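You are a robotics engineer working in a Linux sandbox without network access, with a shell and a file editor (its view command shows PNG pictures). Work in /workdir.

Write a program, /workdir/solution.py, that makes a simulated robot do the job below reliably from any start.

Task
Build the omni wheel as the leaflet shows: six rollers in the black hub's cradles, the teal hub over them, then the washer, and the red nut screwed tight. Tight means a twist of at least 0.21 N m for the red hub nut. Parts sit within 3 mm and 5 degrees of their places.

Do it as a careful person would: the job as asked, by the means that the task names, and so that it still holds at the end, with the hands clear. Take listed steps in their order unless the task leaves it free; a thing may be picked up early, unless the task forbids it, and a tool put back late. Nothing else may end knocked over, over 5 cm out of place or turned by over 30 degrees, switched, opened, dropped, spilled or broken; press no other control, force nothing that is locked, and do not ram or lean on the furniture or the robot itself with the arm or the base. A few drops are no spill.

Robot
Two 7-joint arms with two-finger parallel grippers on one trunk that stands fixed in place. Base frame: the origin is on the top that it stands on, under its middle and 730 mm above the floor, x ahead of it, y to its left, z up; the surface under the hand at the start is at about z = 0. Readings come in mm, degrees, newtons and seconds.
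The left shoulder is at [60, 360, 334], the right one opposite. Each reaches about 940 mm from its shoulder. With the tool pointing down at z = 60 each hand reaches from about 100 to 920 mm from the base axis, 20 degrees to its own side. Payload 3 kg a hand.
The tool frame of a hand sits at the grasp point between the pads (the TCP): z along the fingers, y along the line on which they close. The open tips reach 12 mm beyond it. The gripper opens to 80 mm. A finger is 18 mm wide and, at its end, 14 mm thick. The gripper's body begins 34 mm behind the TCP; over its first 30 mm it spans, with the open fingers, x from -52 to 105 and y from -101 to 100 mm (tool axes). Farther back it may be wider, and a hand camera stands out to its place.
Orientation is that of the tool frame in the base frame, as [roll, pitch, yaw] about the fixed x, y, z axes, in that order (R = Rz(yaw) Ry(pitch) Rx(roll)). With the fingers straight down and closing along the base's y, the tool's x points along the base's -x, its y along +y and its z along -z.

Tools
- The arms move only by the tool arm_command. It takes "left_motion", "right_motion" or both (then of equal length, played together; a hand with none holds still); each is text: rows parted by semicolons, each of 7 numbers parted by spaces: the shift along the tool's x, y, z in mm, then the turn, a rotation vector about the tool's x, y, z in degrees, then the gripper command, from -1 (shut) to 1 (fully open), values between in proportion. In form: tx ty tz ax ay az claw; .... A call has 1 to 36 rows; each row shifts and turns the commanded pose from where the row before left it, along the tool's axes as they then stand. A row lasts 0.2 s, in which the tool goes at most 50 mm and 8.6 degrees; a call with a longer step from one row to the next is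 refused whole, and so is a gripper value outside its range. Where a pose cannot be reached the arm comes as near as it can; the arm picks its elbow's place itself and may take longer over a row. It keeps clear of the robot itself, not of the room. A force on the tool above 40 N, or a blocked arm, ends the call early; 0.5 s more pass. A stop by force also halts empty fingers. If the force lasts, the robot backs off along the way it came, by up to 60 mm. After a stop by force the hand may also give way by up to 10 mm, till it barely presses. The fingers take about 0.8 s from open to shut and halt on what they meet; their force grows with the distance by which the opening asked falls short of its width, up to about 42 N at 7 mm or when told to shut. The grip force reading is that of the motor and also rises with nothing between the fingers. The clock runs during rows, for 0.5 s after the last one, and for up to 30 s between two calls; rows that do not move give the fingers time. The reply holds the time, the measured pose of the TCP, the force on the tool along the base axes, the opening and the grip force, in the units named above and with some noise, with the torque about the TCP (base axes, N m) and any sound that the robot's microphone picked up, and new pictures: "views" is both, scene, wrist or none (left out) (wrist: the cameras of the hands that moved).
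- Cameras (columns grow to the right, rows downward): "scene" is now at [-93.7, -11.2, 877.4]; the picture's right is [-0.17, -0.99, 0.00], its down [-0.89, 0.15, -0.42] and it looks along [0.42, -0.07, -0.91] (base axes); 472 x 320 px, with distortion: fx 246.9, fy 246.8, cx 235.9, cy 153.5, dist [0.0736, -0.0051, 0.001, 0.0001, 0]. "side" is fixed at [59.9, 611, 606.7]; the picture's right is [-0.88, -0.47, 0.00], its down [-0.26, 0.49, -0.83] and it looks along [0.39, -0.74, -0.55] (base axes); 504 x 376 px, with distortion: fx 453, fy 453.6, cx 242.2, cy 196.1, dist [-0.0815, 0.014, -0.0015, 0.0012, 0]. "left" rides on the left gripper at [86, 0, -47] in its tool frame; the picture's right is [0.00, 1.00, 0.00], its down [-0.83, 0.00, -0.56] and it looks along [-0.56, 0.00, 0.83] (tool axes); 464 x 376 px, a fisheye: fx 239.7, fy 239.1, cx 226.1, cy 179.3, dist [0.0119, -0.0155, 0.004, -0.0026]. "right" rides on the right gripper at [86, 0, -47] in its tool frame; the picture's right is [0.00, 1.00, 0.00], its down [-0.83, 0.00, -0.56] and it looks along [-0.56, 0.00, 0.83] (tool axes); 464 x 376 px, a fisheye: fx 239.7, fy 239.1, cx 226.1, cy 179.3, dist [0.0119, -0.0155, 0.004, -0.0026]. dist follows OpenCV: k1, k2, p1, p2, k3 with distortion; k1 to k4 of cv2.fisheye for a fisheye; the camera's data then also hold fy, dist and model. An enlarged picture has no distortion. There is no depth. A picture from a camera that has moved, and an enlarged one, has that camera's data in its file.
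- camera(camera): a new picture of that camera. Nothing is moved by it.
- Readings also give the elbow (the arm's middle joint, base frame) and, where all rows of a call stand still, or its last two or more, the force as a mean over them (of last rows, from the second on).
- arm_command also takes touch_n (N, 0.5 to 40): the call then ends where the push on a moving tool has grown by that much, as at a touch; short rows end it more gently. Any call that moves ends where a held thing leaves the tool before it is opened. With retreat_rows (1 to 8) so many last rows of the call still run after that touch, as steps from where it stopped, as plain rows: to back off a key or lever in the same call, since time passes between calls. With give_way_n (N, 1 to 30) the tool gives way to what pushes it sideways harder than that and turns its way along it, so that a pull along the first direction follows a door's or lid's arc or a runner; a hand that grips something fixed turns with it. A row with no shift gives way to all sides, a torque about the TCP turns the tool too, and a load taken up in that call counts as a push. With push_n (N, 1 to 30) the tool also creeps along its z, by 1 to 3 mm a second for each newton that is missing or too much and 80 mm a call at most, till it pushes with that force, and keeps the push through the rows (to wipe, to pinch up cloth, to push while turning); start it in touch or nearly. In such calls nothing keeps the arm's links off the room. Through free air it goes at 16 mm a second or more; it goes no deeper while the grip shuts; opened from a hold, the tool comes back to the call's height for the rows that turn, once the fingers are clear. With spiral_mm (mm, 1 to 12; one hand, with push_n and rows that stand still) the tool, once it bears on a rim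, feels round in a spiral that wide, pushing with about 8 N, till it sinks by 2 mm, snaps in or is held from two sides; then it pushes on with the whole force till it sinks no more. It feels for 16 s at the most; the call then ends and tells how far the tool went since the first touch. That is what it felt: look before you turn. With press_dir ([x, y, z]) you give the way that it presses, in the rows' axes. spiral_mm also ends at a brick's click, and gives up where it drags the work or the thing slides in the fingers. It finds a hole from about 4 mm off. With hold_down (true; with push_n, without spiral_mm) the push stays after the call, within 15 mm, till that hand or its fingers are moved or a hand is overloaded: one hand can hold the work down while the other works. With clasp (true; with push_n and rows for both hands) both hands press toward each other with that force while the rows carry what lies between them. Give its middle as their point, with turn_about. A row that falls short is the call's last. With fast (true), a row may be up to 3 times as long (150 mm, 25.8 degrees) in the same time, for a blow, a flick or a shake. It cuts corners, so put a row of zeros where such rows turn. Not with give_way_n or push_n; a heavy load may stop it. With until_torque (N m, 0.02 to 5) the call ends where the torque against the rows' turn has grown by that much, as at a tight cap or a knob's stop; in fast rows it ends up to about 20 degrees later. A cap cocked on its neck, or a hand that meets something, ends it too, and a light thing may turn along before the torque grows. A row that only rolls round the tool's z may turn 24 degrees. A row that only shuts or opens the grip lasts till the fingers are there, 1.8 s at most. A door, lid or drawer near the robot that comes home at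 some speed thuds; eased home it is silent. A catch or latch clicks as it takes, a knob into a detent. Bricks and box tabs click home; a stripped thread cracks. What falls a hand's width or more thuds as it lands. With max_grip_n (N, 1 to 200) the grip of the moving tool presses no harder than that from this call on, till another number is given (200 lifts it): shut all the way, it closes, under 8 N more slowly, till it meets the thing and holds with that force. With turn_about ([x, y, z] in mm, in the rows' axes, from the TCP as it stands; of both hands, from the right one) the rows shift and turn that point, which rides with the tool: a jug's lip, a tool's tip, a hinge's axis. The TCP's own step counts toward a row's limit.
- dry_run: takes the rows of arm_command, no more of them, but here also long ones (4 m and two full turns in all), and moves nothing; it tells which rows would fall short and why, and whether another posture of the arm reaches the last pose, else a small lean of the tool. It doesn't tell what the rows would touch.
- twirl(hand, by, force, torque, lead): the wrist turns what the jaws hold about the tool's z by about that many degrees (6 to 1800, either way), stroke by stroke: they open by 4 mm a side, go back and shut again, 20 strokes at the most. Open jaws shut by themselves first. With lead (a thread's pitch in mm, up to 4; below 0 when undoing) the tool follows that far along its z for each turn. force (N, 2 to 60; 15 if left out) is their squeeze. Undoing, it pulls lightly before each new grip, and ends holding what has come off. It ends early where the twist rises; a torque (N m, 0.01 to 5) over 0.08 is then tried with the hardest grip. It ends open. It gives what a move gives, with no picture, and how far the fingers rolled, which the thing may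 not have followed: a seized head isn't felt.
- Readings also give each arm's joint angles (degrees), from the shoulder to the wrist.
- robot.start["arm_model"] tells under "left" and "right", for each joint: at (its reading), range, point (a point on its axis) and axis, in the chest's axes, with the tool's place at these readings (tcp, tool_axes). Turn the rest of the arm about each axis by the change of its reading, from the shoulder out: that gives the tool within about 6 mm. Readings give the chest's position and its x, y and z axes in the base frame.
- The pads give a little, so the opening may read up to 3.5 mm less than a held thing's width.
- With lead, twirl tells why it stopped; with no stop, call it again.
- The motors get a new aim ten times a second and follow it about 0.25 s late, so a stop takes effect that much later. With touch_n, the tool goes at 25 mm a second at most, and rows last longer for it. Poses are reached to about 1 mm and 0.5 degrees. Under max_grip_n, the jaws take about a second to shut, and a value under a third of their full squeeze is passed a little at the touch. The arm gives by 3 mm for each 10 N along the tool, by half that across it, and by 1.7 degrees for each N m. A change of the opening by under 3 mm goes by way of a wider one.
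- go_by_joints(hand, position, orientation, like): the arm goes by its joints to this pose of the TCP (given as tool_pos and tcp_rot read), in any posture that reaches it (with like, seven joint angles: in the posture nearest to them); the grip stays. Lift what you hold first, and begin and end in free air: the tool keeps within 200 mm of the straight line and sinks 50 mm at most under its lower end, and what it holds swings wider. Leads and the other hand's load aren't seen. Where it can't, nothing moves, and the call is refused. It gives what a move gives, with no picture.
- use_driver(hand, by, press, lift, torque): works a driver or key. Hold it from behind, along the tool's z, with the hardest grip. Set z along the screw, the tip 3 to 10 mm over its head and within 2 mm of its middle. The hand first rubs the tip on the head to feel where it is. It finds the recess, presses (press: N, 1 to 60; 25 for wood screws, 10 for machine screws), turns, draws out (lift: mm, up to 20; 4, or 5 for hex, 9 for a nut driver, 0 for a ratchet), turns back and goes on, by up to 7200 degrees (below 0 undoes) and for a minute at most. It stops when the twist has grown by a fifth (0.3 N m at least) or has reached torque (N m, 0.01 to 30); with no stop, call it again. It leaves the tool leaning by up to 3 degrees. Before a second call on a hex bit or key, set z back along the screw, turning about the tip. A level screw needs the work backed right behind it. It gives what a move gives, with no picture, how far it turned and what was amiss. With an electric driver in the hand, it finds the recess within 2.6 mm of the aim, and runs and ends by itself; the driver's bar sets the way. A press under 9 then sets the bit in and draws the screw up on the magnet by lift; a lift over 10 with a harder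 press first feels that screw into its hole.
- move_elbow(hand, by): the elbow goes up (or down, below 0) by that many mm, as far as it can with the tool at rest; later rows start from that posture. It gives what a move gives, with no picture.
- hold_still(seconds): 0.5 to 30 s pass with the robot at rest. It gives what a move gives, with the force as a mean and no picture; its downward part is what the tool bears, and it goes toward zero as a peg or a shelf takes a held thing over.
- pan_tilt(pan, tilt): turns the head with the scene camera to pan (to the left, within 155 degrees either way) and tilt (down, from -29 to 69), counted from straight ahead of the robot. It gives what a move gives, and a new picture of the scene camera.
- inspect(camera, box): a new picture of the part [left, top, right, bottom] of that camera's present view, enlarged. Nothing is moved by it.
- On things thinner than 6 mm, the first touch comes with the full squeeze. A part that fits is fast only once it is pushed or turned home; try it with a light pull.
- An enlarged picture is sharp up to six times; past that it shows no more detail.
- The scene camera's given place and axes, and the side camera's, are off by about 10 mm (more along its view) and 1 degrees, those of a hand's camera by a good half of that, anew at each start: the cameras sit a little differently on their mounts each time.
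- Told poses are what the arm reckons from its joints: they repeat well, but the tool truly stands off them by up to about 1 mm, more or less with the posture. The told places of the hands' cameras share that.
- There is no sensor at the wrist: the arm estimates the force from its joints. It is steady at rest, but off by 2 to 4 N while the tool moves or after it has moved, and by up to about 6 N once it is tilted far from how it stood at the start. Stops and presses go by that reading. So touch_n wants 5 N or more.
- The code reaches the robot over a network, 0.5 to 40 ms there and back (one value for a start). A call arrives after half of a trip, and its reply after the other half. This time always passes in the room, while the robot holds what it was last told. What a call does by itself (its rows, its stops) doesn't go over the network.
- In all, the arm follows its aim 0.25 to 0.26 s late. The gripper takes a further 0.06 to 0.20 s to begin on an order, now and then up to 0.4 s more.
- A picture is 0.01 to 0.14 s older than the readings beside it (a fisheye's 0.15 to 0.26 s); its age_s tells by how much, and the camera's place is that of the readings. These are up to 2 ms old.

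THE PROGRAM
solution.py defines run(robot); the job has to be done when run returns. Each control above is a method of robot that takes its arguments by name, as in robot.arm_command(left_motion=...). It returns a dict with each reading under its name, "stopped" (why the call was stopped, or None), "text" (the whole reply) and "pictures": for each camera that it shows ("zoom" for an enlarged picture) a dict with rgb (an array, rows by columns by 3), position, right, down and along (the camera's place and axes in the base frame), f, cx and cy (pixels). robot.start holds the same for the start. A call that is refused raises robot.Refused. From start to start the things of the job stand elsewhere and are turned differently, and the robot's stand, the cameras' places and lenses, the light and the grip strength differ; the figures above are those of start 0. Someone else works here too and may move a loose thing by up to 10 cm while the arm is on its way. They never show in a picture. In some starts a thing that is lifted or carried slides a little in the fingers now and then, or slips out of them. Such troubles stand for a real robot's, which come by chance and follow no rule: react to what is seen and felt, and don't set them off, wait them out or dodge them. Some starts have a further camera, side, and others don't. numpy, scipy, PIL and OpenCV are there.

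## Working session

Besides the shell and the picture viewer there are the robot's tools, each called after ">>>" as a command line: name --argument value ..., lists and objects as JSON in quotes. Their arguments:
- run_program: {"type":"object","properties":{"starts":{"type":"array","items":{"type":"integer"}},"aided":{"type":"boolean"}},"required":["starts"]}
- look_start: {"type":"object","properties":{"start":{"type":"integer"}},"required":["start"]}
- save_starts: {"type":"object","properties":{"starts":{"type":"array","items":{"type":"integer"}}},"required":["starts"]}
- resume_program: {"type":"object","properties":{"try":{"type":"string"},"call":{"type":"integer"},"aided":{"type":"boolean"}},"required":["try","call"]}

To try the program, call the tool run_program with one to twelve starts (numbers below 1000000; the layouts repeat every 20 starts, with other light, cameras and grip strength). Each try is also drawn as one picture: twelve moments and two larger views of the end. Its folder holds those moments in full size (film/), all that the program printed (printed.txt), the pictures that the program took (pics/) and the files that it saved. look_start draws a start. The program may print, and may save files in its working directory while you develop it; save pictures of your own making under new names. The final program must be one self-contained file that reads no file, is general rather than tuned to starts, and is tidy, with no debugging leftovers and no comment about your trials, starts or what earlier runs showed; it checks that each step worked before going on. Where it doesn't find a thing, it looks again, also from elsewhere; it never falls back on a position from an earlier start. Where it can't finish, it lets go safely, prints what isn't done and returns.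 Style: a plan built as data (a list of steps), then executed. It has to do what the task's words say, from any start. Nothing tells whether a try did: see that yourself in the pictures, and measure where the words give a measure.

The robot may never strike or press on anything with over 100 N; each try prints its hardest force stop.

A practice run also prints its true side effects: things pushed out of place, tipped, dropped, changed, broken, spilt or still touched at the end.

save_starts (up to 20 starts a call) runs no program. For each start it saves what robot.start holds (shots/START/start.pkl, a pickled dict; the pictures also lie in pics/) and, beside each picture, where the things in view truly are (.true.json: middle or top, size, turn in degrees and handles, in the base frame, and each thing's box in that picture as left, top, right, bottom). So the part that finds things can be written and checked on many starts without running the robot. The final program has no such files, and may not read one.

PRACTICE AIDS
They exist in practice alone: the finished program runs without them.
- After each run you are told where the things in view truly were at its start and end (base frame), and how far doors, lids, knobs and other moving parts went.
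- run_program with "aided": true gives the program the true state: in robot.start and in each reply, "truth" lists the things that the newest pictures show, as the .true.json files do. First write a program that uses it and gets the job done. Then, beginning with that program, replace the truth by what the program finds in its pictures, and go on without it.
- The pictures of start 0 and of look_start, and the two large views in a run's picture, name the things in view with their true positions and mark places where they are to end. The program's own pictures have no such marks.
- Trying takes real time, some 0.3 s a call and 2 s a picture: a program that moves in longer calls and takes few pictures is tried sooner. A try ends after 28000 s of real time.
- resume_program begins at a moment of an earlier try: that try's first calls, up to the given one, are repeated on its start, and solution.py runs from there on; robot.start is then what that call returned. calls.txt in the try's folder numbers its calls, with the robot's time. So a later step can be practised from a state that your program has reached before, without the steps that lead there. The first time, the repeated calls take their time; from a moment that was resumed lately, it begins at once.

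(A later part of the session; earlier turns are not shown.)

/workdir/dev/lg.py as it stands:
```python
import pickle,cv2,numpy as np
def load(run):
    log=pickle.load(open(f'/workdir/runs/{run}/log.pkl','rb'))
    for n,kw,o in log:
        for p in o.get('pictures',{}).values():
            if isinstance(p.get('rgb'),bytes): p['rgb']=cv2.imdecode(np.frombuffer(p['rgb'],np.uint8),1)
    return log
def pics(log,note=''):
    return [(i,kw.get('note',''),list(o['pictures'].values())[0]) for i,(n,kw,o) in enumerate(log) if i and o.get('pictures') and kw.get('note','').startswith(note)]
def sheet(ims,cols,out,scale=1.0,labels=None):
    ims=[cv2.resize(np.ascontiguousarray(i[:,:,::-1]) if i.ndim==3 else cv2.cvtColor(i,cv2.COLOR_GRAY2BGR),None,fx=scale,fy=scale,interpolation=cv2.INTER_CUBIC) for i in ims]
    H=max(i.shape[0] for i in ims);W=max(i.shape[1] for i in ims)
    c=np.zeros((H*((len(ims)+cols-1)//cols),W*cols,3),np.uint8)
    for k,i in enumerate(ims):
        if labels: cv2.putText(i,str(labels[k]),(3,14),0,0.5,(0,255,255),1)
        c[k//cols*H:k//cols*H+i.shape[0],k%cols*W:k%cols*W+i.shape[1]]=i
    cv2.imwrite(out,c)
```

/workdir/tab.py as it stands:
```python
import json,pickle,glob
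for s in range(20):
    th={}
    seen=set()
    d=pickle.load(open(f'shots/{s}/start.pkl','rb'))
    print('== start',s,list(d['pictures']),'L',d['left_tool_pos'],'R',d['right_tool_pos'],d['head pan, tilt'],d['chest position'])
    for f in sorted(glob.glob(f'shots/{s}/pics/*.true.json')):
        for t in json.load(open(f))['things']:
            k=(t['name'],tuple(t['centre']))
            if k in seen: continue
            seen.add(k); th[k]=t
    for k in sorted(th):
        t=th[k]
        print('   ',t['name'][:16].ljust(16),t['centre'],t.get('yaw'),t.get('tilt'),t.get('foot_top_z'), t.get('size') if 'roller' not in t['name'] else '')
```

```bash
cd /workdir; python3 tab.py | cut -c1-170; cat shots/0/pics/*scene.true.json | head -120
```

```text
== start 0 ['scene', 'right', 'left', 'side'] L [496.1, 167.0, 349.8] R [478.8, -228.9, 334.6] [-9.5, 64.9] [-0.1, 0.0, 334.0]
    black lower hub  [328.0, -70.0, 31.0] -90.0 0 [8.0, 53.0] [96.0, 102.0, 45.0]
    gray shirt tote  [595.0, -490.0, 43.0] 90.0 0 [0.0, 85.0] [310.0, 240.0, 85.0]
    leaflet          [586.0, -72.0, 133.0] -92.0 0 [0.0, 265.0] [420.0, 193.0, 265.0]
    omni wheel kit b [320.0, -70.0, 12.0] -90.0 0 [0.0, 24.0] [580.0, 200.0, 24.0]
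    orange club t-sh [586.0, -500.0, 39.0] None None None None
    orange roller    [234.0, 137.0, 18.0] -9.0 4 [7.0, 29.0] 
    orange roller    [248.0, 185.0, 18.0] -130.0 4 [7.0, 29.0] 
    orange roller    [325.0, 146.0, 18.0] -109.0 4 [7.0, 29.0] 
    orange roller    [340.0, -165.0, 18.0] -143.0 4 [7.0, 29.0] 
    orange roller    [446.0, 65.0, 10.0] -102.0 4 [-1.0, 21.0] 
    orange roller    [452.0, -11.0, 10.0] 75.0 4 [-1.0, 21.0] 
    red hub nut      [426.0, -98.0, 12.0] -119.0 40 [-6.0, 29.0] [28.0, 28.0, 13.0]
    steel hub washer [368.0, -315.0, 19.0] -90.0 0 [17.0, 20.0] [28.0, 28.0, 3.0]
    teal upper hub   [238.0, -215.0, 16.0] -8.0 0 [8.0, 23.0] [96.0, 102.0, 15.0]
== start 1 ['scene', 'right', 'left', 'side'] L [567.3, 57.0, 341.9] R [499.9, -449.1, 254.2] [-4.5, 64.8] [-0.0, -0.0, 334.0]
    black lower hub  [328.0, -20.0, 31.0] -90.0 0 [8.0, 53.0] [96.0, 102.0, 45.0]
    gray shirt tote  [595.0, -440.0, 43.0] 90.0 0 [0.0, 85.0] [310.0, 240.0, 85.0]
    leaflet          [601.0, -18.0, 133.0] -87.0 0 [0.0, 265.0] [420.0, 193.0, 265.0]
    omni wheel kit b [320.0, -20.0, 12.0] -90.0 0 [0.0, 24.0] [580.0, 200.0, 24.0]
    orange club t-sh [586.0, -450.0, 39.0] None None None None
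    orange roller    [197.0, -62.0, 10.0] -60.0 30 [-5.0, 24.0] 
    orange roller    [243.0, 86.0, 18.0] 102.0 4 [7.0, 29.0] 
    orange roller    [252.0, 144.0, 18.0] -35.0 4 [7.0, 29.0] 
    orange roller    [408.0, 288.0, 10.0] -117.0 1 [0.0, 20.0] 
    orange roller    [414.0, -177.0, 18.0] 40.0 4 [7.0, 29.0] 
    orange roller    [454.0, 208.0, 10.0] -144.0 4 [-1.0, 21.0] 
    red hub nut      [383.0, -367.0, 7.0] -34.0 0 [0.0, 13.0] [28.0, 28.0, 13.0]
    steel hub washer [368.0, -265.0, 19.0] -90.0 0 [17.0, 20.0] [28.0, 28.0, 3.0]
    teal upper hub   [260.0, -269.0, 19.0] -145.0 5 [6.0, 32.0] [96.0, 102.0, 15.0]
== start 2 ['scene', 'right', 'left', 'side'] L [515.6, 430.6, 290.4] R [557.8, -4.2, 301.5] [22.6, 64.0] [0.2, -0.0, 333.9]
    black lower hub  [328.0, 130.0, 31.0] -90.0 0 [8.0, 53.0] [96.0, 102.0, 45.0]
    gray shirt tote  [595.0, -290.0, 43.0] 90.0 0 [0.0, 85.0] [310.0, 240.0, 85.0]
    leaflet          [601.0, 126.0, 133.0] -90.0 0 [0.0, 265.0] [420.0, 193.0, 265.0]
    omni wheel kit b [320.0, 130.0, 12.0] -90.0 0 [0.0, 24.0] [580.0, 200.0, 24.0]
    orange club t-sh [586.0, -300.0, 39.0] None None None None
    orange roller    [249.0, -30.0, 18.0] 126.0 4 [7.0, 29.0] 
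    orange roller    [254.0, 435.0, 10.0] -27.0 4 [-1.0, 21.0] 
    orange roller    [361.0, 278.0, 18.0] -54.0 4 [7.0, 29.0] 
    orange roller    [416.0, 345.0, 18.0] 135.0 4 [7.0, 29.0] 
    orange roller    [426.0, 88.0, 15.0] -174.0 37 [-5.0, 35.0] 
    orange roller    [452.0, 243.0, 10.0] -50.0 4 [-1.0, 21.0] 
    red hub nut      [419.0, -104.0, 15.0] 130.0 0 [8.0, 21.0] [28.0, 28.0, 13.0]
    steel hub washer [368.0, -115.0, 19.0] -90.0 0 [17.0, 20.0] [28.0, 28.0, 3.0]
    teal upper hub   [191.0, 115.0, 13.0] 66.0 6 [-2.0, 27.0] [96.0, 102.0, 15.0]
== start 3 ['scene', 'right', 'left', 'side'] L [494.8, 181.7, 349.1] R [527.8, -230.8, 333.7] [-19.1, 65.1] [-0.1, 0.1, 333.9]
    black lower hub  [278.0, -70.0, 31.0] -90.0 0 [8.0, 53.0] [96.0, 102.0, 45.0]
    gray shirt tote  [545.0, -490.0, 43.0] 90.0 0 [0.0, 85.0] [310.0, 240.0, 85.0]
    leaflet          [561.0, -83.0, 133.0] -88.0 0 [0.0, 265.0] [420.0, 193.0, 265.0]
    omni wheel kit b [270.0, -70.0, 12.0] -90.0 0 [0.0, 24.0] [580.0, 200.0, 24.0]
    orange club t-sh [536.0, -500.0, 39.0] None None None None
    orange roller    [147.0, 138.0, 10.0] 166.0 4 [-1.0, 21.0] 
    orange roller    [185.0, 38.0, 18.0] 164.0 4 [7.0, 29.0] 
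    orange roller    [282.0, 50.0, 18.0] -68.0 4 [7.0, 29.0] 
    orange roller    [368.0, 87.0, 18.0] 123.0 4 [7.0, 29.0] 
    orange roller    [400.0, -146.0, 10.0] 32.0 60 [-5.0, 24.0] 
    orange roller    [403.0, -48.0, 10.0] -179.0 4 [-1.0, 21.0] 
    red hub nut      [138.0, -111.0, 7.0] 104.0 0 [0.0, 13.0] [28.0, 28.0, 13.0]
    steel hub washer [318.0, -315.0, 19.0] -90.0 0 [17.0, 20.0] [28.0, 28.0, 3.0]
    teal upper hub   [214.0, -217.0, 18.0] -160.0 4 [7.0, 30.0] [96.0, 102.0, 15.0]
== start 4 ['scene', 'right', 'left', 'side'] L [473.1, 199.5, 339.6] R [564.5, -265.8, 340.6] [-6.3, 59.6] [-0.2, 0.2, 333.9]
    black lower hub  [328.0, 30.0, 31.0] -90.0 0 [8.0, 53.0] [96.0, 102.0, 45.0]
    gray shirt tote  [595.0, -390.0, 43.0] 90.0 0 [0.0, 85.0] [310.0, 240.0, 85.0]
    leaflet          [592.0, 71.0, 133.0] -92.0 0 [0.0, 265.0] [420.0, 193.0, 265.0]
    omni wheel kit b [320.0, 30.0, 12.0] -90.0 0 [0.0, 24.0] [580.0, 200.0, 24.0]
    orange club t-sh [586.0, -400.0, 39.0] None None None None
    orange roller    [228.0, 210.0, 18.0] 16.0 4 [7.0, 29.0] 
    orange roller    [236.0, 308.0, 18.0] -149.0 4 [7.0, 29.0] 
    orange roller    [241.0, -27.0, 18.0] -144.0 4 [7.0, 29.0] 
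    orange roller    [346.0, 350.0, 10.0] 158.0 4 [-1.0, 21.0] 
    orange roller    [439.0, 285.0, 10.0] 115.0 4 [-1.0, 21.0] 
    orange roller    [446.0, 35.0, 10.0] 131.0 4 [-1.0, 21.0] 
    red hub nut      [445.0, -120.0, 7.0] -15.0 0 [0.0, 13.0] [28.0, 28.0, 13.0]
    steel hub washer [368.0, -215.0, 19.0] -90.0 0 [17.0, 20.0] [28.0, 28.0, 3.0]
    teal upper hub   [204.0, -183.0, 14.0] -149.0 7 [-2.0, 29.0] [96.0, 102.0, 15.0]
== start 5 ['scene', 'right', 'left', 'side'] L [620.6, 268.9, 288.2] R [559.5, -217.2, 313.6] [1.7, 60.9] [0.0, 0.1, 334.0]
    gray shirt tote  [595.0, -390.0, 43.0] 90.0 0 [0.0, 85.0] [310.0, 240.0, 85.0]
    leaflet          [590.0, 33.0, 133.0] -92.0 0 [0.0, 265.0] [420.0, 193.0, 265.0]
    orange club t-sh [586.0, -400.0, 39.0] None None None None
    orange roller    [197.0, 138.0, 10.0] 146.0 4 [-1.0, 21.0] 
    orange roller    [238.0, 83.0, 18.0] -171.0 4 [7.0, 29.0] 
    orange roller    [244.0, 213.0, 18.0] 56.0 4 [7.0, 29.0] 
    orange roller    [256.0, 372.0, 10.0] -134.0 4 [-1.0, 21.0] 
    orange roller    [413.0, 10.0, 18.0] 173.0 4 [7.0, 29.0] 
    orange roller    [431.0, 79.0, 13.0] 176.0 38 [-7.0, 33.0] 
    red hub nut      [451.0, -164.0, 7.0] 116.0 0 [0.0, 13.0] [28.0, 28.0, 13.0]
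    steel hub washer [368.0, -215.0, 19.0] -90.0 0 [17.0, 20.0] [28.0, 28.0, 3.0]
    teal upper hub   [272.0, -133.0, 19.0] 91.0 4 [8.0, 30.0] [96.0, 102.0, 15.0]
== start 6 ['scene', 'right', 'left', 'side'] L [585.8, 346.8, 345.3] R [571.6, -151.5, 246.1] [9.8, 62.8] [0.2, -0.1, 333.9]
    black lower hub  [328.0, 80.0, 31.0] -90.0 0 [8.0, 53.0] [96.0, 102.0, 45.0]
    gray shirt tote  [595.0, -340.0, 43.0] 90.0 0 [0.0, 85.0] [310.0, 240.0, 85.0]
    leaflet          [601.0, 127.0, 133.0] -92.0 0 [0.0, 265.0] [420.0, 193.0, 265.0]
    omni wheel kit b [320.0, 80.0, 12.0] -90.0 0 [0.0, 24.0] [580.0, 200.0, 24.0]
    orange club t-sh [586.0, -350.0, 39.0] None None None None
    orange roller    [223.0, 14.0, 18.0] 54.0 4 [7.0, 29.0] 
    orange roller    [375.0, 189.0, 18.0] -37.0 4 [7.0, 29.0] 
    orange roller    [440.0, 113.0, 10.0] 144.0 4 [-1.0, 21.0] 
    orange roller    [440.0, 171.0, 10.0] -146.0 4 [-1.0, 21.0] 
    orange roller    [444.0, 356.0, 10.0] 52.0 4 [-1.0, 21.0] 
    orange roller    [451.0, -41.0, 10.0] -35.0 4 [-1.0, 21.0] 
    red hub nut      [453.0, 50.0, 7.0] 46.0 0 [0.0, 13.0] [28.0, 28.0, 13.0]
    steel hub washer [368.0, -165.0, 19.0] -90.0 0 [17.0, 20.0] [28.0, 28.0, 3.0]
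    teal upper hub   [192.0, -100.0, 13.0] 103.0 6 [-1.0, 26.0] [96.0, 102.0, 15.0]
== start 7 ['scene', 'right', 'left', 'side'] L [554.0, 380.2, 276.7] R [522.3, -133.3, 345.1] [13.4, 62.5] [0.0, -0.1, 334.0]
    black lower hub  [328.0, 30.0, 31.0] -90.0 0 [8.0, 53.0] [96.0, 102.0, 45.0]
    gray shirt tote  [595.0, -390.0, 43.0] 90.0 0 [0.0, 85.0] [310.0, 240.0, 85.0]
    leaflet          [587.0, 19.0, 133.0] -97.0 0 [0.0, 265.0] [420.0, 193.0, 265.0]
    omni wheel kit b [320.0, 30.0, 12.0] -90.0 0 [0.0, 24.0] [580.0, 200.0, 24.0]
    orange club t-sh [586.0, -400.0, 39.0] None None None None
    orange roller    [222.0, 227.0, 18.0] 62.0 4 [7.0, 29.0] 
    orange roller    [247.0, 104.0, 18.0] -72.0 4 [7.0, 29.0] 
    orange roller    [268.0, 176.0, 18.0] -18.0 4 [7.0, 29.0] 
    orange roller    [374.0, 339.0, 10.0] -115.0 4 [-1.0, 21.0] 
    orange roller    [457.0, 307.0, 10.0] -91.0 4 [-1.0, 21.0] 
    orange roller    [483.0, 66.0, 10.0] -85.0 30 [-5.0, 24.0] 
    red hub nut      [416.0, -182.0, 15.0] -47.0 0 [8.0, 21.0] [28.0, 28.0, 13.0]
    steel hub washer [368.0, -215.0, 19.0] -90.0 0 [17.0, 20.0] [28.0, 28.0, 3.0]
    teal upper hub   [251.0, -105.0, 16.0] 160.0 0 [8.0, 23.0] [96.0, 102.0, 15.0]
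== start 8 ['scene', 'right', 'left', 'side'] L [485.7, 318.1, 339.9] R [674.7, -174.4, 304.0] [13.8, 64.4] [-0.0, -0.2, 334.2]
    gray shirt tote  [595.0, -390.0, 43.0] 90.0 0 [0.0, 85.0] [310.0, 240.0, 85.0]
    leaflet          [604.0, 80.0, 133.0] -86.0 0 [0.0, 265.0] [420.0, 193.0, 265.0]
    orange club t-sh [586.0, -400.0, 39.0] None None None None
    orange roller    [225.0, 265.0, 18.0] 83.0 4 [7.0, 29.0] 
    orange roller    [231.0, 140.0, 18.0] 79.0 4 [7.0, 29.0] 
    orange roller    [293.0, 346.0, 10.0] -9.0 4 [-1.0, 21.0] 
    orange roller    [345.0, 174.0, 18.0] 140.0 4 [7.0, 29.0] 
    orange roller    [439.0, 126.0, 10.0] 55.0 60 [-5.0, 24.0] 
    orange roller    [443.0, 94.0, 10.0] 156.0 120 [-5.0, 24.0] 
    red hub nut      [245.0, -170.0, 15.0] 142.0 0 [8.0, 21.0] [28.0, 28.0, 13.0]
    steel hub washer [368.0, -215.0, 19.0] -90.0 0 [17.0, 20.0] [28.0, 28.0, 3.0]
    teal upper hub   [387.0, -121.0, 18.0] 64.0 4 [5.0, 31.0] [96.0, 102.0, 15.0]
== start 9 ['scene', 'right', 'left', 'side'] L [544.9, 369.3, 329.2] R [577.3, -111.3, 335.3] [0.0, 69.0] [-0.0, 0.2, 334.0]
    gray shirt tote  [495.0, -340.0, 43.0] 90.0 0 [0.0, 85.0] [310.0, 240.0, 85.0]
    leaflet          [497.0, 49.0, 133.0] -89.0 0 [0.0, 265.0] [420.0, 193.0, 265.0]
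    orange club t-sh [486.0, -350.0, 39.0] None None None None
    orange roller    [123.0, 253.0, 18.0] -45.0 4 [7.0, 29.0] 
    orange roller    [131.0, 180.0, 18.0] -31.0 4 [7.0, 29.0] 
    orange roller    [134.0, 79.0, 18.0] -128.0 4 [7.0, 29.0] 
    orange roller    [195.0, 204.0, 18.0] -139.0 4 [7.0, 29.0] 
    orange roller    [307.0, 395.0, 10.0] -166.0 4 [-1.0, 21.0] 
    orange roller    [331.0, 316.0, 10.0] -102.0 4 [-1.0, 21.0] 
    red hub nut      [180.0, -200.0, 15.0] -158.0 0 [8.0, 21.0] [28.0, 28.0, 13.0]
    steel hub washer [268.0, -165.0, 19.0] -90.0 0 [17.0, 20.0] [28.0, 28.0, 3.0]
    teal upper hub   [292.0, -56.0, 18.0] 104.0 4 [5.0, 30.0] [96.0, 102.0, 15.0]
== start 10 ['scene', 'right', 'left', 'side'] L [548.5, 192.6, 254.4] R [514.1, -288.5, 332.0] [-0.5, 61.7] [-0.0, 0.1, 334.0]
    black lower hub  [328.0, -20.0, 31.0] -90.0 0 [8.0, 53.0] [96.0, 102.0, 45.0]
    gray shirt tote  [595.0, -440.0, 43.0] 90.0 0 [0.0, 85.0] [310.0, 240.0, 85.0]
    leaflet          [613.0, 46.0, 133.0] -92.0 0 [0.0, 265.0] [420.0, 193.0, 265.0]
    omni wheel kit b [320.0, -20.0, 12.0] -90.0 0 [0.0, 24.0] [580.0, 200.0, 24.0]
    orange club t-sh [586.0, -450.0, 39.0] None None None None
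    orange roller    [196.0, 142.0, 10.0] -67.0 90 [-1.0, 21.0] 
    orange roller    [240.0, 52.0, 18.0] 129.0 4 [7.0, 29.0] 
    orange roller    [257.0, 293.0, 10.0] -135.0 90 [-1.0, 21.0] 
    orange roller    [368.0, 289.0, 10.0] -118.0 4 [-1.0, 21.0] 
    orange roller    [443.0, 192.0, 10.0] 50.0 4 [-1.0, 21.0] 
    orange roller    [445.0, -44.0, 10.0] -67.0 4 [-1.0, 21.0] 
    red hub nut      [257.0, -245.0, 15.0] 103.0 0 [8.0, 21.0] [28.0, 28.0, 13.0]
    steel hub washer [368.0, -265.0, 19.0] -90.0 0 [17.0, 20.0] [28.0, 28.0, 3.0]
    teal upper hub   [311.0, -146.0, 20.0] 71.0 6 [6.0, 35.0] [96.0, 102.0, 15.0]
== start 11 ['scene', 'right', 'left', 'side'] L [522.8, 134.7, 285.2] R [554.4, -357.0, 279.3] [-7.4, 63.9] [-0.0, 0.0, 334.1]
    black lower hub  [328.0, -70.0, 31.0] -90.0 0 [8.0, 53.0] [96.0, 102.0, 45.0]
    gray shirt tote  [595.0, -490.0, 43.0] 90.0 0 [0.0, 85.0] [310.0, 240.0, 85.0]
    leaflet          [613.0, -100.0, 133.0] -89.0 0 [0.0, 265.0] [420.0, 193.0, 265.0]
    omni wheel kit b [320.0, -70.0, 12.0] -90.0 0 [0.0, 24.0] [580.0, 200.0, 24.0]
    orange club t-sh [586.0, -500.0, 39.0] None None None None
    orange roller    [201.0, -47.0, 10.0] 111.0 4 [-1.0, 21.0] 
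    orange roller    [202.0, 26.0, 10.0] 103.0 90 [-1.0, 21.0] 
    orange roller    [239.0, 177.0, 18.0] -31.0 4 [7.0, 29.0] 
    orange roller    [395.0, 179.0, 18.0] -89.0 4 [7.0, 29.0] 
    orange roller    [409.0, -9.0, 18.0] 81.0 4 [7.0, 29.0] 
    orange roller    [451.0, -39.0, 10.0] -84.0 4 [-1.0, 21.0] 
    red hub nut      [245.0, -120.0, 15.0] 93.0 0 [8.0, 21.0] [28.0, 28.0, 13.0]
    steel hub washer [368.0, -315.0, 19.0] -90.0 0 [17.0, 20.0] [28.0, 28.0, 3.0]
    teal upper hub   [400.0, -220.0, 16.0] -121.0 0 [8.0, 23.0] [96.0, 102.0, 15.0]
== start 12 ['scene', 'right', 'left', 'side'] L [435.0, 412.3, 352.6] R [551.7, -57.6, 347.7] [0.7, 59.6] [0.1, 0.0, 334.2]
    gray shirt tote  [545.0, -340.0, 43.0] 90.0 0 [0.0, 85.0] [310.0, 240.0, 85.0]
    leaflet          [545.0, 51.0, 133.0] -90.0 0 [0.0, 265.0] [420.0, 193.0, 265.0]
    orange club t-sh [536.0, -350.0, 39.0] None None None None
    orange roller    [141.0, -19.0, 10.0] 21.0 4 [-1.0, 21.0] 
    orange roller    [187.0, 321.0, 18.0] -19.0 4 [7.0, 29.0] 
    orange roller    [287.0, 350.0, 18.0] 149.0 4 [7.0, 29.0] 
    orange roller    [364.0, 102.0, 18.0] 114.0 4 [7.0, 29.0] 
    orange roller    [368.0, 296.0, 18.0] -166.0 4 [7.0, 29.0] 
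    orange roller    [400.0, 247.0, 10.0] -55.0 4 [-1.0, 21.0] 
    red hub nut      [403.0, -148.0, 7.0] -109.0 0 [0.0, 13.0] [28.0, 28.0, 13.0]
    steel hub washer [318.0, -165.0, 19.0] -90.0 0 [17.0, 20.0] [28.0, 28.0, 3.0]
    teal upper hub   [207.0, -146.0, 16.0] 48.0 0 [8.0, 23.0] [96.0, 102.0, 15.0]
== start 13 ['scene', 'right', 'left', 'side'] L [548.8, 110.2, 268.8] R [444.1, -268.0, 347.2] [-15.1, 60.1] [0.1, 0.1, 334.1]
    black lower hub  [228.0, -70.0, 31.0] -90.0 0 [8.0, 53.0] [96.0, 102.0, 45.0]
    gray shirt tote  [495.0, -490.0, 43.0] 90.0 0 [0.0, 85.0] [310.0, 240.0, 85.0]
    leaflet          [465.0, -85.0, 133.0] -90.0 0 [0.0, 265.0] [420.0, 193.0, 265.0]
    orange club t-sh [486.0, -500.0, 39.0] None None None None
    orange roller    [132.0, 126.0, 18.0] -114.0 4 [7.0, 29.0] 
    orange roller    [142.0, 32.0, 18.0] 99.0 4 [7.0, 29.0] 
    orange roller    [168.0, -155.0, 18.0] 0.0 4 [7.0, 29.0] 
    orange roller    [197.0, 182.0, 18.0] -51.0 4 [7.0, 29.0] 
    orange roller    [296.0, 184.0, 18.0] -164.0 4 [7.0, 29.0] 
    orange roller    [360.0, -167.0, 10.0] 96.0 150 [-5.0, 24.0] 
    red hub nut      [104.0, -174.0, 7.0] -126.0 0 [0.0, 13.0] [28.0, 28.0, 13.0]
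    steel hub washer [268.0, -315.0, 19.0] -90.0 0 [17.0, 20.0] [28.0, 28.0, 3.0]
    teal upper hub   [107.0, -58.0, 14.0] 1.0 8 [0.0, 28.0] [96.0, 102.0, 15.0]
== start 14 ['scene', 'right', 'left', 'side'] L [463.7, 473.1, 356.4] R [525.4, 12.6, 309.8] [16.9, 62.4] [0.0, -0.1, 334.0]
    black lower hub  [328.0, 80.0, 31.0] -90.0 0 [8.0, 53.0] [96.0, 102.0, 45.0]
    leaflet          [619.0, 104.0, 133.0] -91.0 0 [0.0, 265.0] [420.0, 193.0, 265.0]
    omni wheel kit b [320.0, 80.0, 12.0] -90.0 0 [0.0, 24.0] [580.0, 200.0, 24.0]
    orange roller    [203.0, 259.0, 10.0] -47.0 4 [-1.0, 21.0] 
    orange roller    [297.0, 185.0, 18.0] -27.0 4 [7.0, 29.0] 
    orange roller    [432.0, 243.0, 10.0] 110.0 30 [-5.0, 24.0] 
    orange roller    [443.0, 27.0, 10.0] 79.0 90 [-1.0, 21.0] 
    orange roller    [450.0, 192.0, 10.0] -135.0 4 [-1.0, 21.0] 
    orange roller    [468.0, 329.0, 10.0] 79.0 4 [-1.0, 21.0] 
    red hub nut      [241.0, 82.0, 15.0] -178.0 0 [8.0, 21.0] [28.0, 28.0, 13.0]
    steel hub washer [368.0, -165.0, 19.0] -90.0 0 [17.0, 20.0] [28.0, 28.0, 3.0]
    teal upper hub   [280.0, -43.0, 19.0] -89.0 4 [8.0, 30.0] [96.0, 102.0, 15.0]
== start 15 ['scene', 'right', 'left', 'side'] L [587.5, 216.1, 294.4] R [602.9, -214.3, 344.0] [-13.3, 66.0] [-0.0, -0.1, 333.9]
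    gray shirt tote  [595.0, -490.0, 43.0] 90.0 0 [0.0, 85.0] [310.0, 240.0, 85.0]
    leaflet          [594.0, -15.0, 133.0] -91.0 0 [0.0, 265.0] [420.0, 193.0, 265.0]
    orange club t-sh [586.0, -500.0, 39.0] None None None None
    orange roller    [203.0, 174.0, 10.0] 39.0 4 [-1.0, 21.0] 
    orange roller    [204.0, 88.0, 10.0] 60.0 4 [-1.0, 21.0] 
    orange roller    [387.0, 248.0, 10.0] -165.0 4 [-1.0, 21.0] 
    orange roller    [433.0, 85.0, 10.0] 115.0 60 [-5.0, 24.0] 
    orange roller    [457.0, 46.0, 10.0] -21.0 6 [-2.0, 22.0] 
    orange roller    [467.0, -97.0, 10.0] -118.0 60 [-5.0, 24.0] 
    red hub nut      [416.0, -150.0, 15.0] 15.0 0 [8.0, 21.0] [28.0, 28.0, 13.0]
    steel hub washer [368.0, -315.0, 19.0] -90.0 0 [17.0, 20.0] [28.0, 28.0, 3.0]
    teal upper hub   [258.0, -258.0, 16.0] -45.0 0 [8.0, 23.0] [96.0, 102.0, 15.0]
== start 16 ['scene', 'right', 'left', 'side'] L [500.5, 223.7, 312.3] R [539.1, -116.5, 307.6] [6.5, 64.3] [0.1, 0.1, 334.0]
    black lower hub  [328.0, -70.0, 31.0] -90.0 0 [8.0, 53.0] [96.0, 102.0, 45.0]
    leaflet          [601.0, -62.0, 133.0] -95.0 0 [0.0, 265.0] [420.0, 193.0, 265.0]
    omni wheel kit b [320.0, -70.0, 12.0] -90.0 0 [0.0, 24.0] [580.0, 200.0, 24.0]
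    orange roller    [223.0, 173.0, 18.0] 6.0 4 [7.0, 29.0] 
    orange roller    [235.0, -42.0, 18.0] 120.0 4 [7.0, 29.0] 
    orange roller    [244.0, 233.0, 10.0] 177.0 4 [-1.0, 21.0] 
    orange roller    [337.0, 167.0, 18.0] -159.0 4 [7.0, 29.0] 
    orange roller    [340.0, 88.0, 18.0] -22.0 4 [7.0, 29.0] 
    orange roller    [446.0, 193.0, 10.0] 38.0 4 [-1.0, 21.0] 
    red hub nut      [231.0, -135.0, 15.0] 161.0 0 [8.0, 21.0] [28.0, 28.0, 13.0]
    steel hub washer [368.0, -315.0, 19.0] -90.0 0 [17.0, 20.0] [28.0, 28.0, 3.0]
    teal upper hub   [336.0, -190.0, 20.0] -107.0 6 [8.0, 33.0] [96.0, 102.0, 15.0]
== start 17 ['scene', 'right', 'left', 'side'] L [425.5, 519.6, 338.0] R [598.0, 34.2, 252.9] [22.2, 64.3] [0.0, 0.0, 334.1]
    black lower hub  [328.0, 80.0, 31.0] -90.0 0 [8.0, 53.0] [96.0, 102.0, 45.0]
    gray shirt tote  [595.0, -340.0, 43.0] 90.0 0 [0.0, 85.0] [310.0, 240.0, 85.0]
    leaflet          [601.0, 61.0, 133.0] -88.0 0 [0.0, 265.0] [420.0, 193.0, 265.0]
    omni wheel kit b [320.0, 80.0, 12.0] -90.0 0 [0.0, 24.0] [580.0, 200.0, 24.0]
    orange club t-sh [586.0, -350.0, 39.0] None None None None
    orange roller    [229.0, 228.0, 18.0] -5.0 4 [7.0, 29.0] 
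    orange roller    [241.0, 122.0, 18.0] 86.0 4 [7.0, 29.0] 
    orange roller    [260.0, 389.0, 10.0] -4.0 120 [-5.0, 24.0] 
    orange roller    [288.0, 173.0, 18.0] 103.0 4 [7.0, 29.0] 
    orange roller    [429.0, 384.0, 10.0] 19.0 4 [-1.0, 21.0] 
    orange roller    [455.0, 259.0, 10.0] 17.0 4 [-1.0, 21.0] 
    red hub nut      [446.0, 80.0, 7.0] 143.0 0 [0.0, 13.0] [28.0, 28.0, 13.0]
    steel hub washer [368.0, -165.0, 19.0] -90.0 0 [17.0, 20.0] [28.0, 28.0, 3.0]
    teal upper hub   [269.0, -76.0, 16.0] -175.0 0 [8.0, 23.0] [96.0, 102.0, 15.0]
== start 18 ['scene', 'right', 'left', 'side'] L [429.4, 434.5, 330.9] R [551.6, -31.2, 277.1] [-1.1, 62.5] [0.1, 0.0, 334.0]
    black lower hub  [328.0, 30.0, 31.0] -90.0 0 [8.0, 53.0] [96.0, 102.0, 45.0]
    gray shirt tote  [595.0, -390.0, 43.0] 90.0 0 [0.0, 85.0] [310.0, 240.0, 85.0]
    leaflet          [584.0, 22.0, 133.0] -89.0 0 [0.0, 265.0] [420.0, 193.0, 265.0]
    omni wheel kit b [320.0, 30.0, 12.0] -90.0 0 [0.0, 24.0] [580.0, 200.0, 24.0]
    orange club t-sh [586.0, -400.0, 39.0] None None None None
    orange roller    [207.0, 238.0, 10.0] 109.0 4 [-1.0, 21.0] 
    orange roller    [239.0, 108.0, 18.0] -68.0 4 [7.0, 29.0] 
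    orange roller    [352.0, 301.0, 18.0] 18.0 4 [7.0, 29.0] 
    orange roller    [437.0, 233.0, 10.0] -119.0 90 [-1.0, 21.0] 
    orange roller    [448.0, -5.0, 10.0] -109.0 4 [-1.0, 21.0] 
    orange roller    [485.0, 299.0, 10.0] 86.0 30 [-5.0, 24.0] 
    red hub nut      [210.0, 46.0, 9.0] 9.0 16 [-2.0, 19.0] [28.0, 28.0, 13.0]
    steel hub washer [368.0, -215.0, 19.0] -90.0 0 [17.0, 20.0] [28.0, 28.0, 3.0]
    teal upper hub   [244.0, -297.0, 12.0] 124.0 5 [-2.0, 26.0] [96.0, 102.0, 15.0]
== start 19 ['scene', 'right', 'left', 'side'] L [537.4, 371.0, 269.7] R [555.5, -70.9, 262.9] [-0.1, 65.0] [-0.2, 0.0, 333.8]
    black lower hub  [328.0, 80.0, 31.0] -90.0 0 [8.0, 53.0] [96.0, 102.0, 45.0]
    gray shirt tote  [595.0, -340.0, 43.0] 90.0 0 [0.0, 85.0] [310.0, 240.0, 85.0]
    leaflet          [587.0, 64.0, 133.0] -89.0 0 [0.0, 265.0] [420.0, 193.0, 265.0]
    omni wheel kit b [320.0, 80.0, 12.0] -90.0 0 [0.0, 24.0] [580.0, 200.0, 24.0]
    orange club t-sh [586.0, -350.0, 39.0] None None None None
    orange roller    [200.0, -34.0, 10.0] 25.0 4 [-1.0, 21.0] 
    orange roller    [203.0, 221.0, 10.0] -51.0 90 [-1.0, 21.0] 
    orange roller    [240.0, 305.0, 18.0] -139.0 4 [7.0, 29.0] 
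    orange roller    [403.0, 239.0, 18.0] -157.0 4 [7.0, 29.0] 
    orange roller    [459.0, 30.0, 10.0] 108.0 4 [-1.0, 21.0] 
    orange roller    [469.0, 320.0, 10.0] -156.0 4 [-1.0, 21.0] 
    red hub nut      [411.0, -62.0, 15.0] -116.0 0 [8.0, 21.0] [28.0, 28.0, 13.0]
    steel hub washer [368.0, -165.0, 19.0] -90.0 0 [17.0, 20.0] [28.0, 28.0, 3.0]
    teal upper hub   [238.0, -136.0, 16.0] 161.0 0 [8.0, 23.0] [96.0, 102.0, 15.0]
{"time_s": 0.0, "things": [{"name": "orange roller", "centre": [452.0, -11.0, 10.0], "size": [39.0, 19.0, 19.0], "yaw": 75.0, "tilt": 4, "foot_top_z": [-1.0, 21.0], "box": [211, 120, 221, 125]}, {"name": "orange roller", "centre": [234.0, 137.0, 18.0], "size": [39.0, 19.0, 19.0], "yaw": -9.0, "tilt": 4, "foot_top_z": [7.0, 29.0], "box": [180, 171, 186, 182]}, {"name": "orange roller", "centre": [325.0, 146.0, 18.0], "size": [39.0, 19.0, 19.0], "yaw": -109.0, "tilt": 4, "foot_top_z": [7.0, 29.0], "box": [174, 152, 184, 158]}, {"name": "orange roller", "centre": [340.0, -165.0, 18.0], "size": [39.0, 19.0, 19.0], "yaw": -143.0, "tilt": 4, "foot_top_z": [7.0, 29.0], "box": [255, 136, 263, 144]}, {"name": "orange roller", "centre": [446.0, 65.0, 10.0], "size": [39.0, 19.0, 19.0], "yaw": -102.0, "tilt": 4, "foot_top_z": [-1.0, 21.0], "box": [193, 123, 202, 128]}, {"name": "orange roller", "centre": [248.0, 185.0, 18.0], "size": [39.0, 19.0, 19.0], "yaw": -130.0, "tilt": 4, "foot_top_z": [7.0, 29.0], "box": [165, 172, 175, 180]}, {"name": "teal upper hub", "centre": [238.0, -215.0, 16.0], "size": [96.0, 102.0, 15.0], "yaw": -8.0, "tilt": 0, "foot_top_z": [8.0, 23.0], "box": [264, 151, 291, 175]}, {"name": "steel hub washer", "centre": [368.0, -315.0, 19.0], "size": [28.0, 28.0, 3.0], "yaw": -90.0, "tilt": 0, "foot_top_z": [17.0, 20.0], "box": [291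, 125, 298, 131]}, {"name": "red hub nut", "centre": [426.0, -98.0, 12.0], "size": [28.0, 28.0, 13.0], "yaw": -119.0, "tilt": 40, "foot_top_z": [-6.0, 29.0], "box": [235, 122, 242, 127]}, {"name": "leaflet", "centre": [586.0, -72.0, 133.0], "size": [420.0, 193.0, 265.0], "yaw": -92.0, "tilt": 0, "foot_top_z": [0.0, 265.0], "box": [162, 30, 282, 119]}, {"name": "black lower hub", "centre": [328.0, -70.0, 31.0], "size": [96.0, 102.0, 45.0], "yaw": -90.0, "tilt": 0, "foot_top_z": [8.0, 53.0], "box": [222, 134, 248, 159]}, {"name": "omni wheel kit board", "centre": [320.0, -70.0, 12.0], "size": [580.0, 200.0, 24.0], "yaw": -90.0, "tilt": 0, "foot_top_z": [0.0, 24.0], "box": [160, 117, 315, 186]}, {"name": "orange club t-shirt", "centre": [586.0, -500.0, 39.0], "corners": [[484.0, -436.0, 11.0], [548.0, -585.0, 14.0], [695.0, -568.0, 8.0], [614.0, -400.0, 10.0]], "top_z": 131.0, "own_corners": [[667.0, -505.0, 6.0], [591.0, -523.0, 5.0], [570.0, -402.0, 5.0], [647.0, -573.0, 7.0]], "lies_open": 0.17, "neck": [494.0, -447.0, 6.0], "box": [298, 57, 347, 94]}, {"name": "gray shirt tote", "centre": [595.0, -490.0, 43.0], "size": [310.0, 240.0, 85.0], "yaw": 90.0, "tilt": 0, "foot_top_z": [0.0, 85.0], "box": [280, 39, 375, 107]}]}
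```

```bash
cd /workdir; ls start0/pics pics; cat dev/collect1.py; python3 -c "
import pickle
d=pickle.load(open('shots/0/start.pkl','rb'))
print(d.keys()); print(d['arm_model']['right']); print(d['text'])"
```

```text
pics:
all_scene.png
m1.png
m2.png

start0/pics:
000_left.json
000_left.png
000_right.json
000_right.png
000_scene.json
000_scene.png
000_side.json
000_side.png

def run(robot):
    rd = dict(robot.start)
    hands = [Hand(robot, n, rd) for n in SIDES]
    def park(h):
        P = downward([400, 400*h.side, 480], 0)
        h.follow([raised(h.tool, 400-h.tool[2,3]), P])
    for h in hands: park(h)
    robot.note='head'
    v = View(robot.pan_tilt(pan=0, tilt=64)['pictures']['scene'])
    B = find_board(v); print('board', B[:3,3], bearing(B[:3,0]))
    hub = apply(B, [8,0,8])
    for h in hands:
        az = bearing(hub - h.shoulder)
        cur = 0
        def go(p, yaw):
            nonlocal cur
            a = h.tool[:3,3]; n = int(abs(yaw-cur)//60)+1
            print(h.name, h.follow([downward(a+(np.array(p)-a)*(k+1)/n, cur+(yaw-cur)*(k+1)/n) for k in range(n)]), h.read('joint angles'))
            cur = yaw
        out = unit(np.r_[(hub-h.shoulder)[:2],0])
        base = hub*[1,1,0] + out*max(0, 380-norm((hub-h.shoulder)[:2]))
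        go(base+[0,0,330], 0); robot.note='survey0 '+h.name; h.view()
        go(base+[0,0,330], -90*h.side); robot.note='survey90 '+h.name; h.view()
        for yaw, z, ahead in [(-170,120,0),(-90,110,70),(0,170,0),(0,90,0),(80,120,0)]:
            y = az + yaw*h.side
            go(base+[ahead*math.cos(math.radians(y)),ahead*math.sin(math.radians(y)),z], y)
            robot.note='ring '+h.name; h.zoom(hub+circle(85))
        if DETAIL:
            for c in ([[0,150,8],[0,230,8]] if h.side<0 else [[0,-160,8],[0,-240,8]]):
                P = apply(B,c)
                for yaw in (-20*h.side,-110*h.side):
                    go(h.tool[:3,3]*[1,1,0]+[0,0,150], cur)
                    go(P+[40*math.cos(math.radians(yaw)),40*math.sin(math.radians(yaw)),140], yaw)
                    robot.note='detail '+h.name; h.zoom(P+circle(95))
            go(base+[0,0,250], 0); robot.note='leaf'; h.zoom(np.array([apply(B,[170,-220,0]),apply(B,[170,220,0]),apply(B,[300,0,200])]))
            go(base+[0,0,250], az-h.side*170); robot.note='pole'; h.view()
        go(base+[0,0,330], 0)
        park(h)
DETAIL=True
dict_keys(['stopped', 'text', 'clock', 'left_tool_pos', 'left_tcp_rot', 'left_ft_force', 'left_wrist_torque', 'left_opening', 'left_grasp_force', 'left_joint angles', 'left_elbow', 'right_tool_pos', 'right_tcp_rot', 'right_ft_force', 'right_wrist_torque', 'right_opening', 'right_grasp_force', 'right_joint angles', 'right_elbow', 'chest position', 'chest axes', 'head pan, tilt', 'pictures', 'arm_model'])
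{'at': [6.93, -19.09, 9.82, 138.4, 3.68, 60.49, 14.4], 'range': [[-164.0, 164.0], [-99.0, 99.0], [-164.0, 164.0], [6.0, 174.0], [-164.0, 164.0], [-33.0, 179.0], [-209.0, 119.0]], 'point': [[60.0, -360.0, 0.0], [60.0, -360.0, 0.0], [-42.6, -372.5, 298.7], [32.0, -349.2, 325.2], [393.6, -250.9, 207.7], [393.6, -250.9, 207.7], [478.8, -229.0, 100.7]], 'axis': [[0.0, 0.0, 1.0], [-0.1206, 0.9927, 0.0], [-0.3246, -0.0394, 0.945], [-0.2789, 0.9587, -0.0558], [0.8428, 0.2165, -0.4928], [-0.2488, 0.9686, 0.0], [-0.0002, 0.0, -1.0]], 'slides': [False, False, False, False, False, False, False], 'tcp': [478.8, -229.0, 0.6], 'tool_axes': [[-1.0, -0.0001, 0.0002], [-0.0001, 1.0, 0.0], [-0.0002, 0.0, -1.0]]}
clock: 0.0
left_tool_pos: [496.1, 167.0, 349.8]
left_tcp_rot: [180.0, 0.0, -179.9]
left_ft_force: [0.0, 0.0, 0.0]
left_wrist_torque: [0.0, 0.0, 0.0]
left_opening: 79.9
left_grasp_force: 0.0
left_joint angles: [16.0, -13.0, 7.4, 130.3, 1.9, 62.6, 22.5]
left_elbow: [64.9, 347.2, 660.1]
right_tool_pos: [478.8, -228.9, 334.6]
right_tcp_rot: [180.0, 0.0, -180.0]
right_ft_force: [0.0, 0.0, 0.0]
right_wrist_torque: [0.0, 0.0, 0.0]
right_opening: 79.9
right_grasp_force: 0.2
right_joint angles: [6.9, -19.1, 9.8, 138.4, 3.7, 60.5, 14.4]
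right_elbow: [32.0, -349.0, 659.1]
chest position: [-0.1, 0.0, 334.0]
chest axes: [[1.0, 0.0, 0.0], [0.0, 1.0, 0.0], [0.0, 0.0, 1.0]]
head pan, tilt: [-9.5, 64.9]
```

View /workdir/start0/pics/000_side.png

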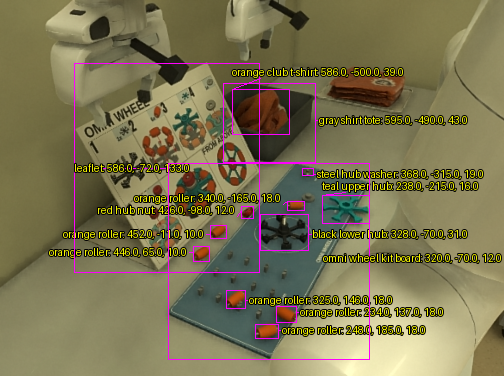

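```bash
cd /workdir; cat > /tmp/s1.py <<'E'
import sys; sys.path.insert(0,'dev')
from lg import *
log=load('007_start7')
P=pics(log)
print([(i,n,p['rgb'].shape) for i,n,p in P])
sel=[x for x in P if not x[1].startswith('ring')]
sheet([p['rgb'] for i,n,p in sel][:12],4,'pics/m1.png',0.9,[f'{i} {n}' for i,n,p in sel])
E
python3 /tmp/s1.py; ls runs/004_start0/pics
```

```text
[(3, 'head', (320, 472, 3)), (5, 'survey0 left', (376, 464, 3)), (7, 'survey90 left', (376, 464, 3)), (9, 'ring left', (464, 464, 3)), (11, 'ring left', (464, 464, 3)), (13, 'ring left', (464, 464, 3)), (15, 'ring left', (464, 464, 3)), (17, 'ring left', (464, 464, 3)), (20, 'detail left', (464, 464, 3)), (23, 'detail left', (464, 464, 3)), (26, 'detail left', (464, 464, 3)), (29, 'detail left', (464, 464, 3)), (31, 'leaf', (464, 464, 3)), (33, 'pole', (376, 464, 3)), (37, 'survey0 right', (376, 464, 3)), (39, 'survey90 right', (376, 464, 3)), (41, 'ring right', (464, 464, 3)), (43, 'ring right', (464, 464, 3)), (45, 'ring right', (464, 464, 3)), (47, 'ring right', (464, 464, 3)), (49, 'ring right', (464, 464, 3)), (52, 'detail right', (464, 464, 3)), (55, 'detail right', (464, 464, 3)), (58, 'detail right', (464, 464, 3)), (61, 'detail right', (464, 464, 3)), (63, 'leaf', (464, 464, 3)), (65, 'pole', (376, 464, 3))]
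000_left.json
000_left.png
000_right.json
000_right.png
000_scene.json
000_scene.png
000_side.json
000_side.png
005_right.json
005_right.png
007_zoom.json
007_zoom.png
008_zoom.json
008_zoom.png
009_zoom.json
009_zoom.png
011_zoom.json
011_zoom.png
012_zoom.json
012_zoom.png
013_zoom.json
013_zoom.png
014_zoom.json
014_zoom.png
015_zoom.json
015_zoom.png
020_zoom.json
020_zoom.png
023_zoom.json
023_zoom.png
024_zoom.json
024_zoom.png
025_zoom.json
025_zoom.png
026_zoom.json
026_zoom.png
027_zoom.json
027_zoom.png
032_zoom.json
032_zoom.png
037_zoom.json
037_zoom.png
038_zoom.json
038_zoom.png
040_zoom.json
040_zoom.png
045_zoom.json
045_zoom.png
```

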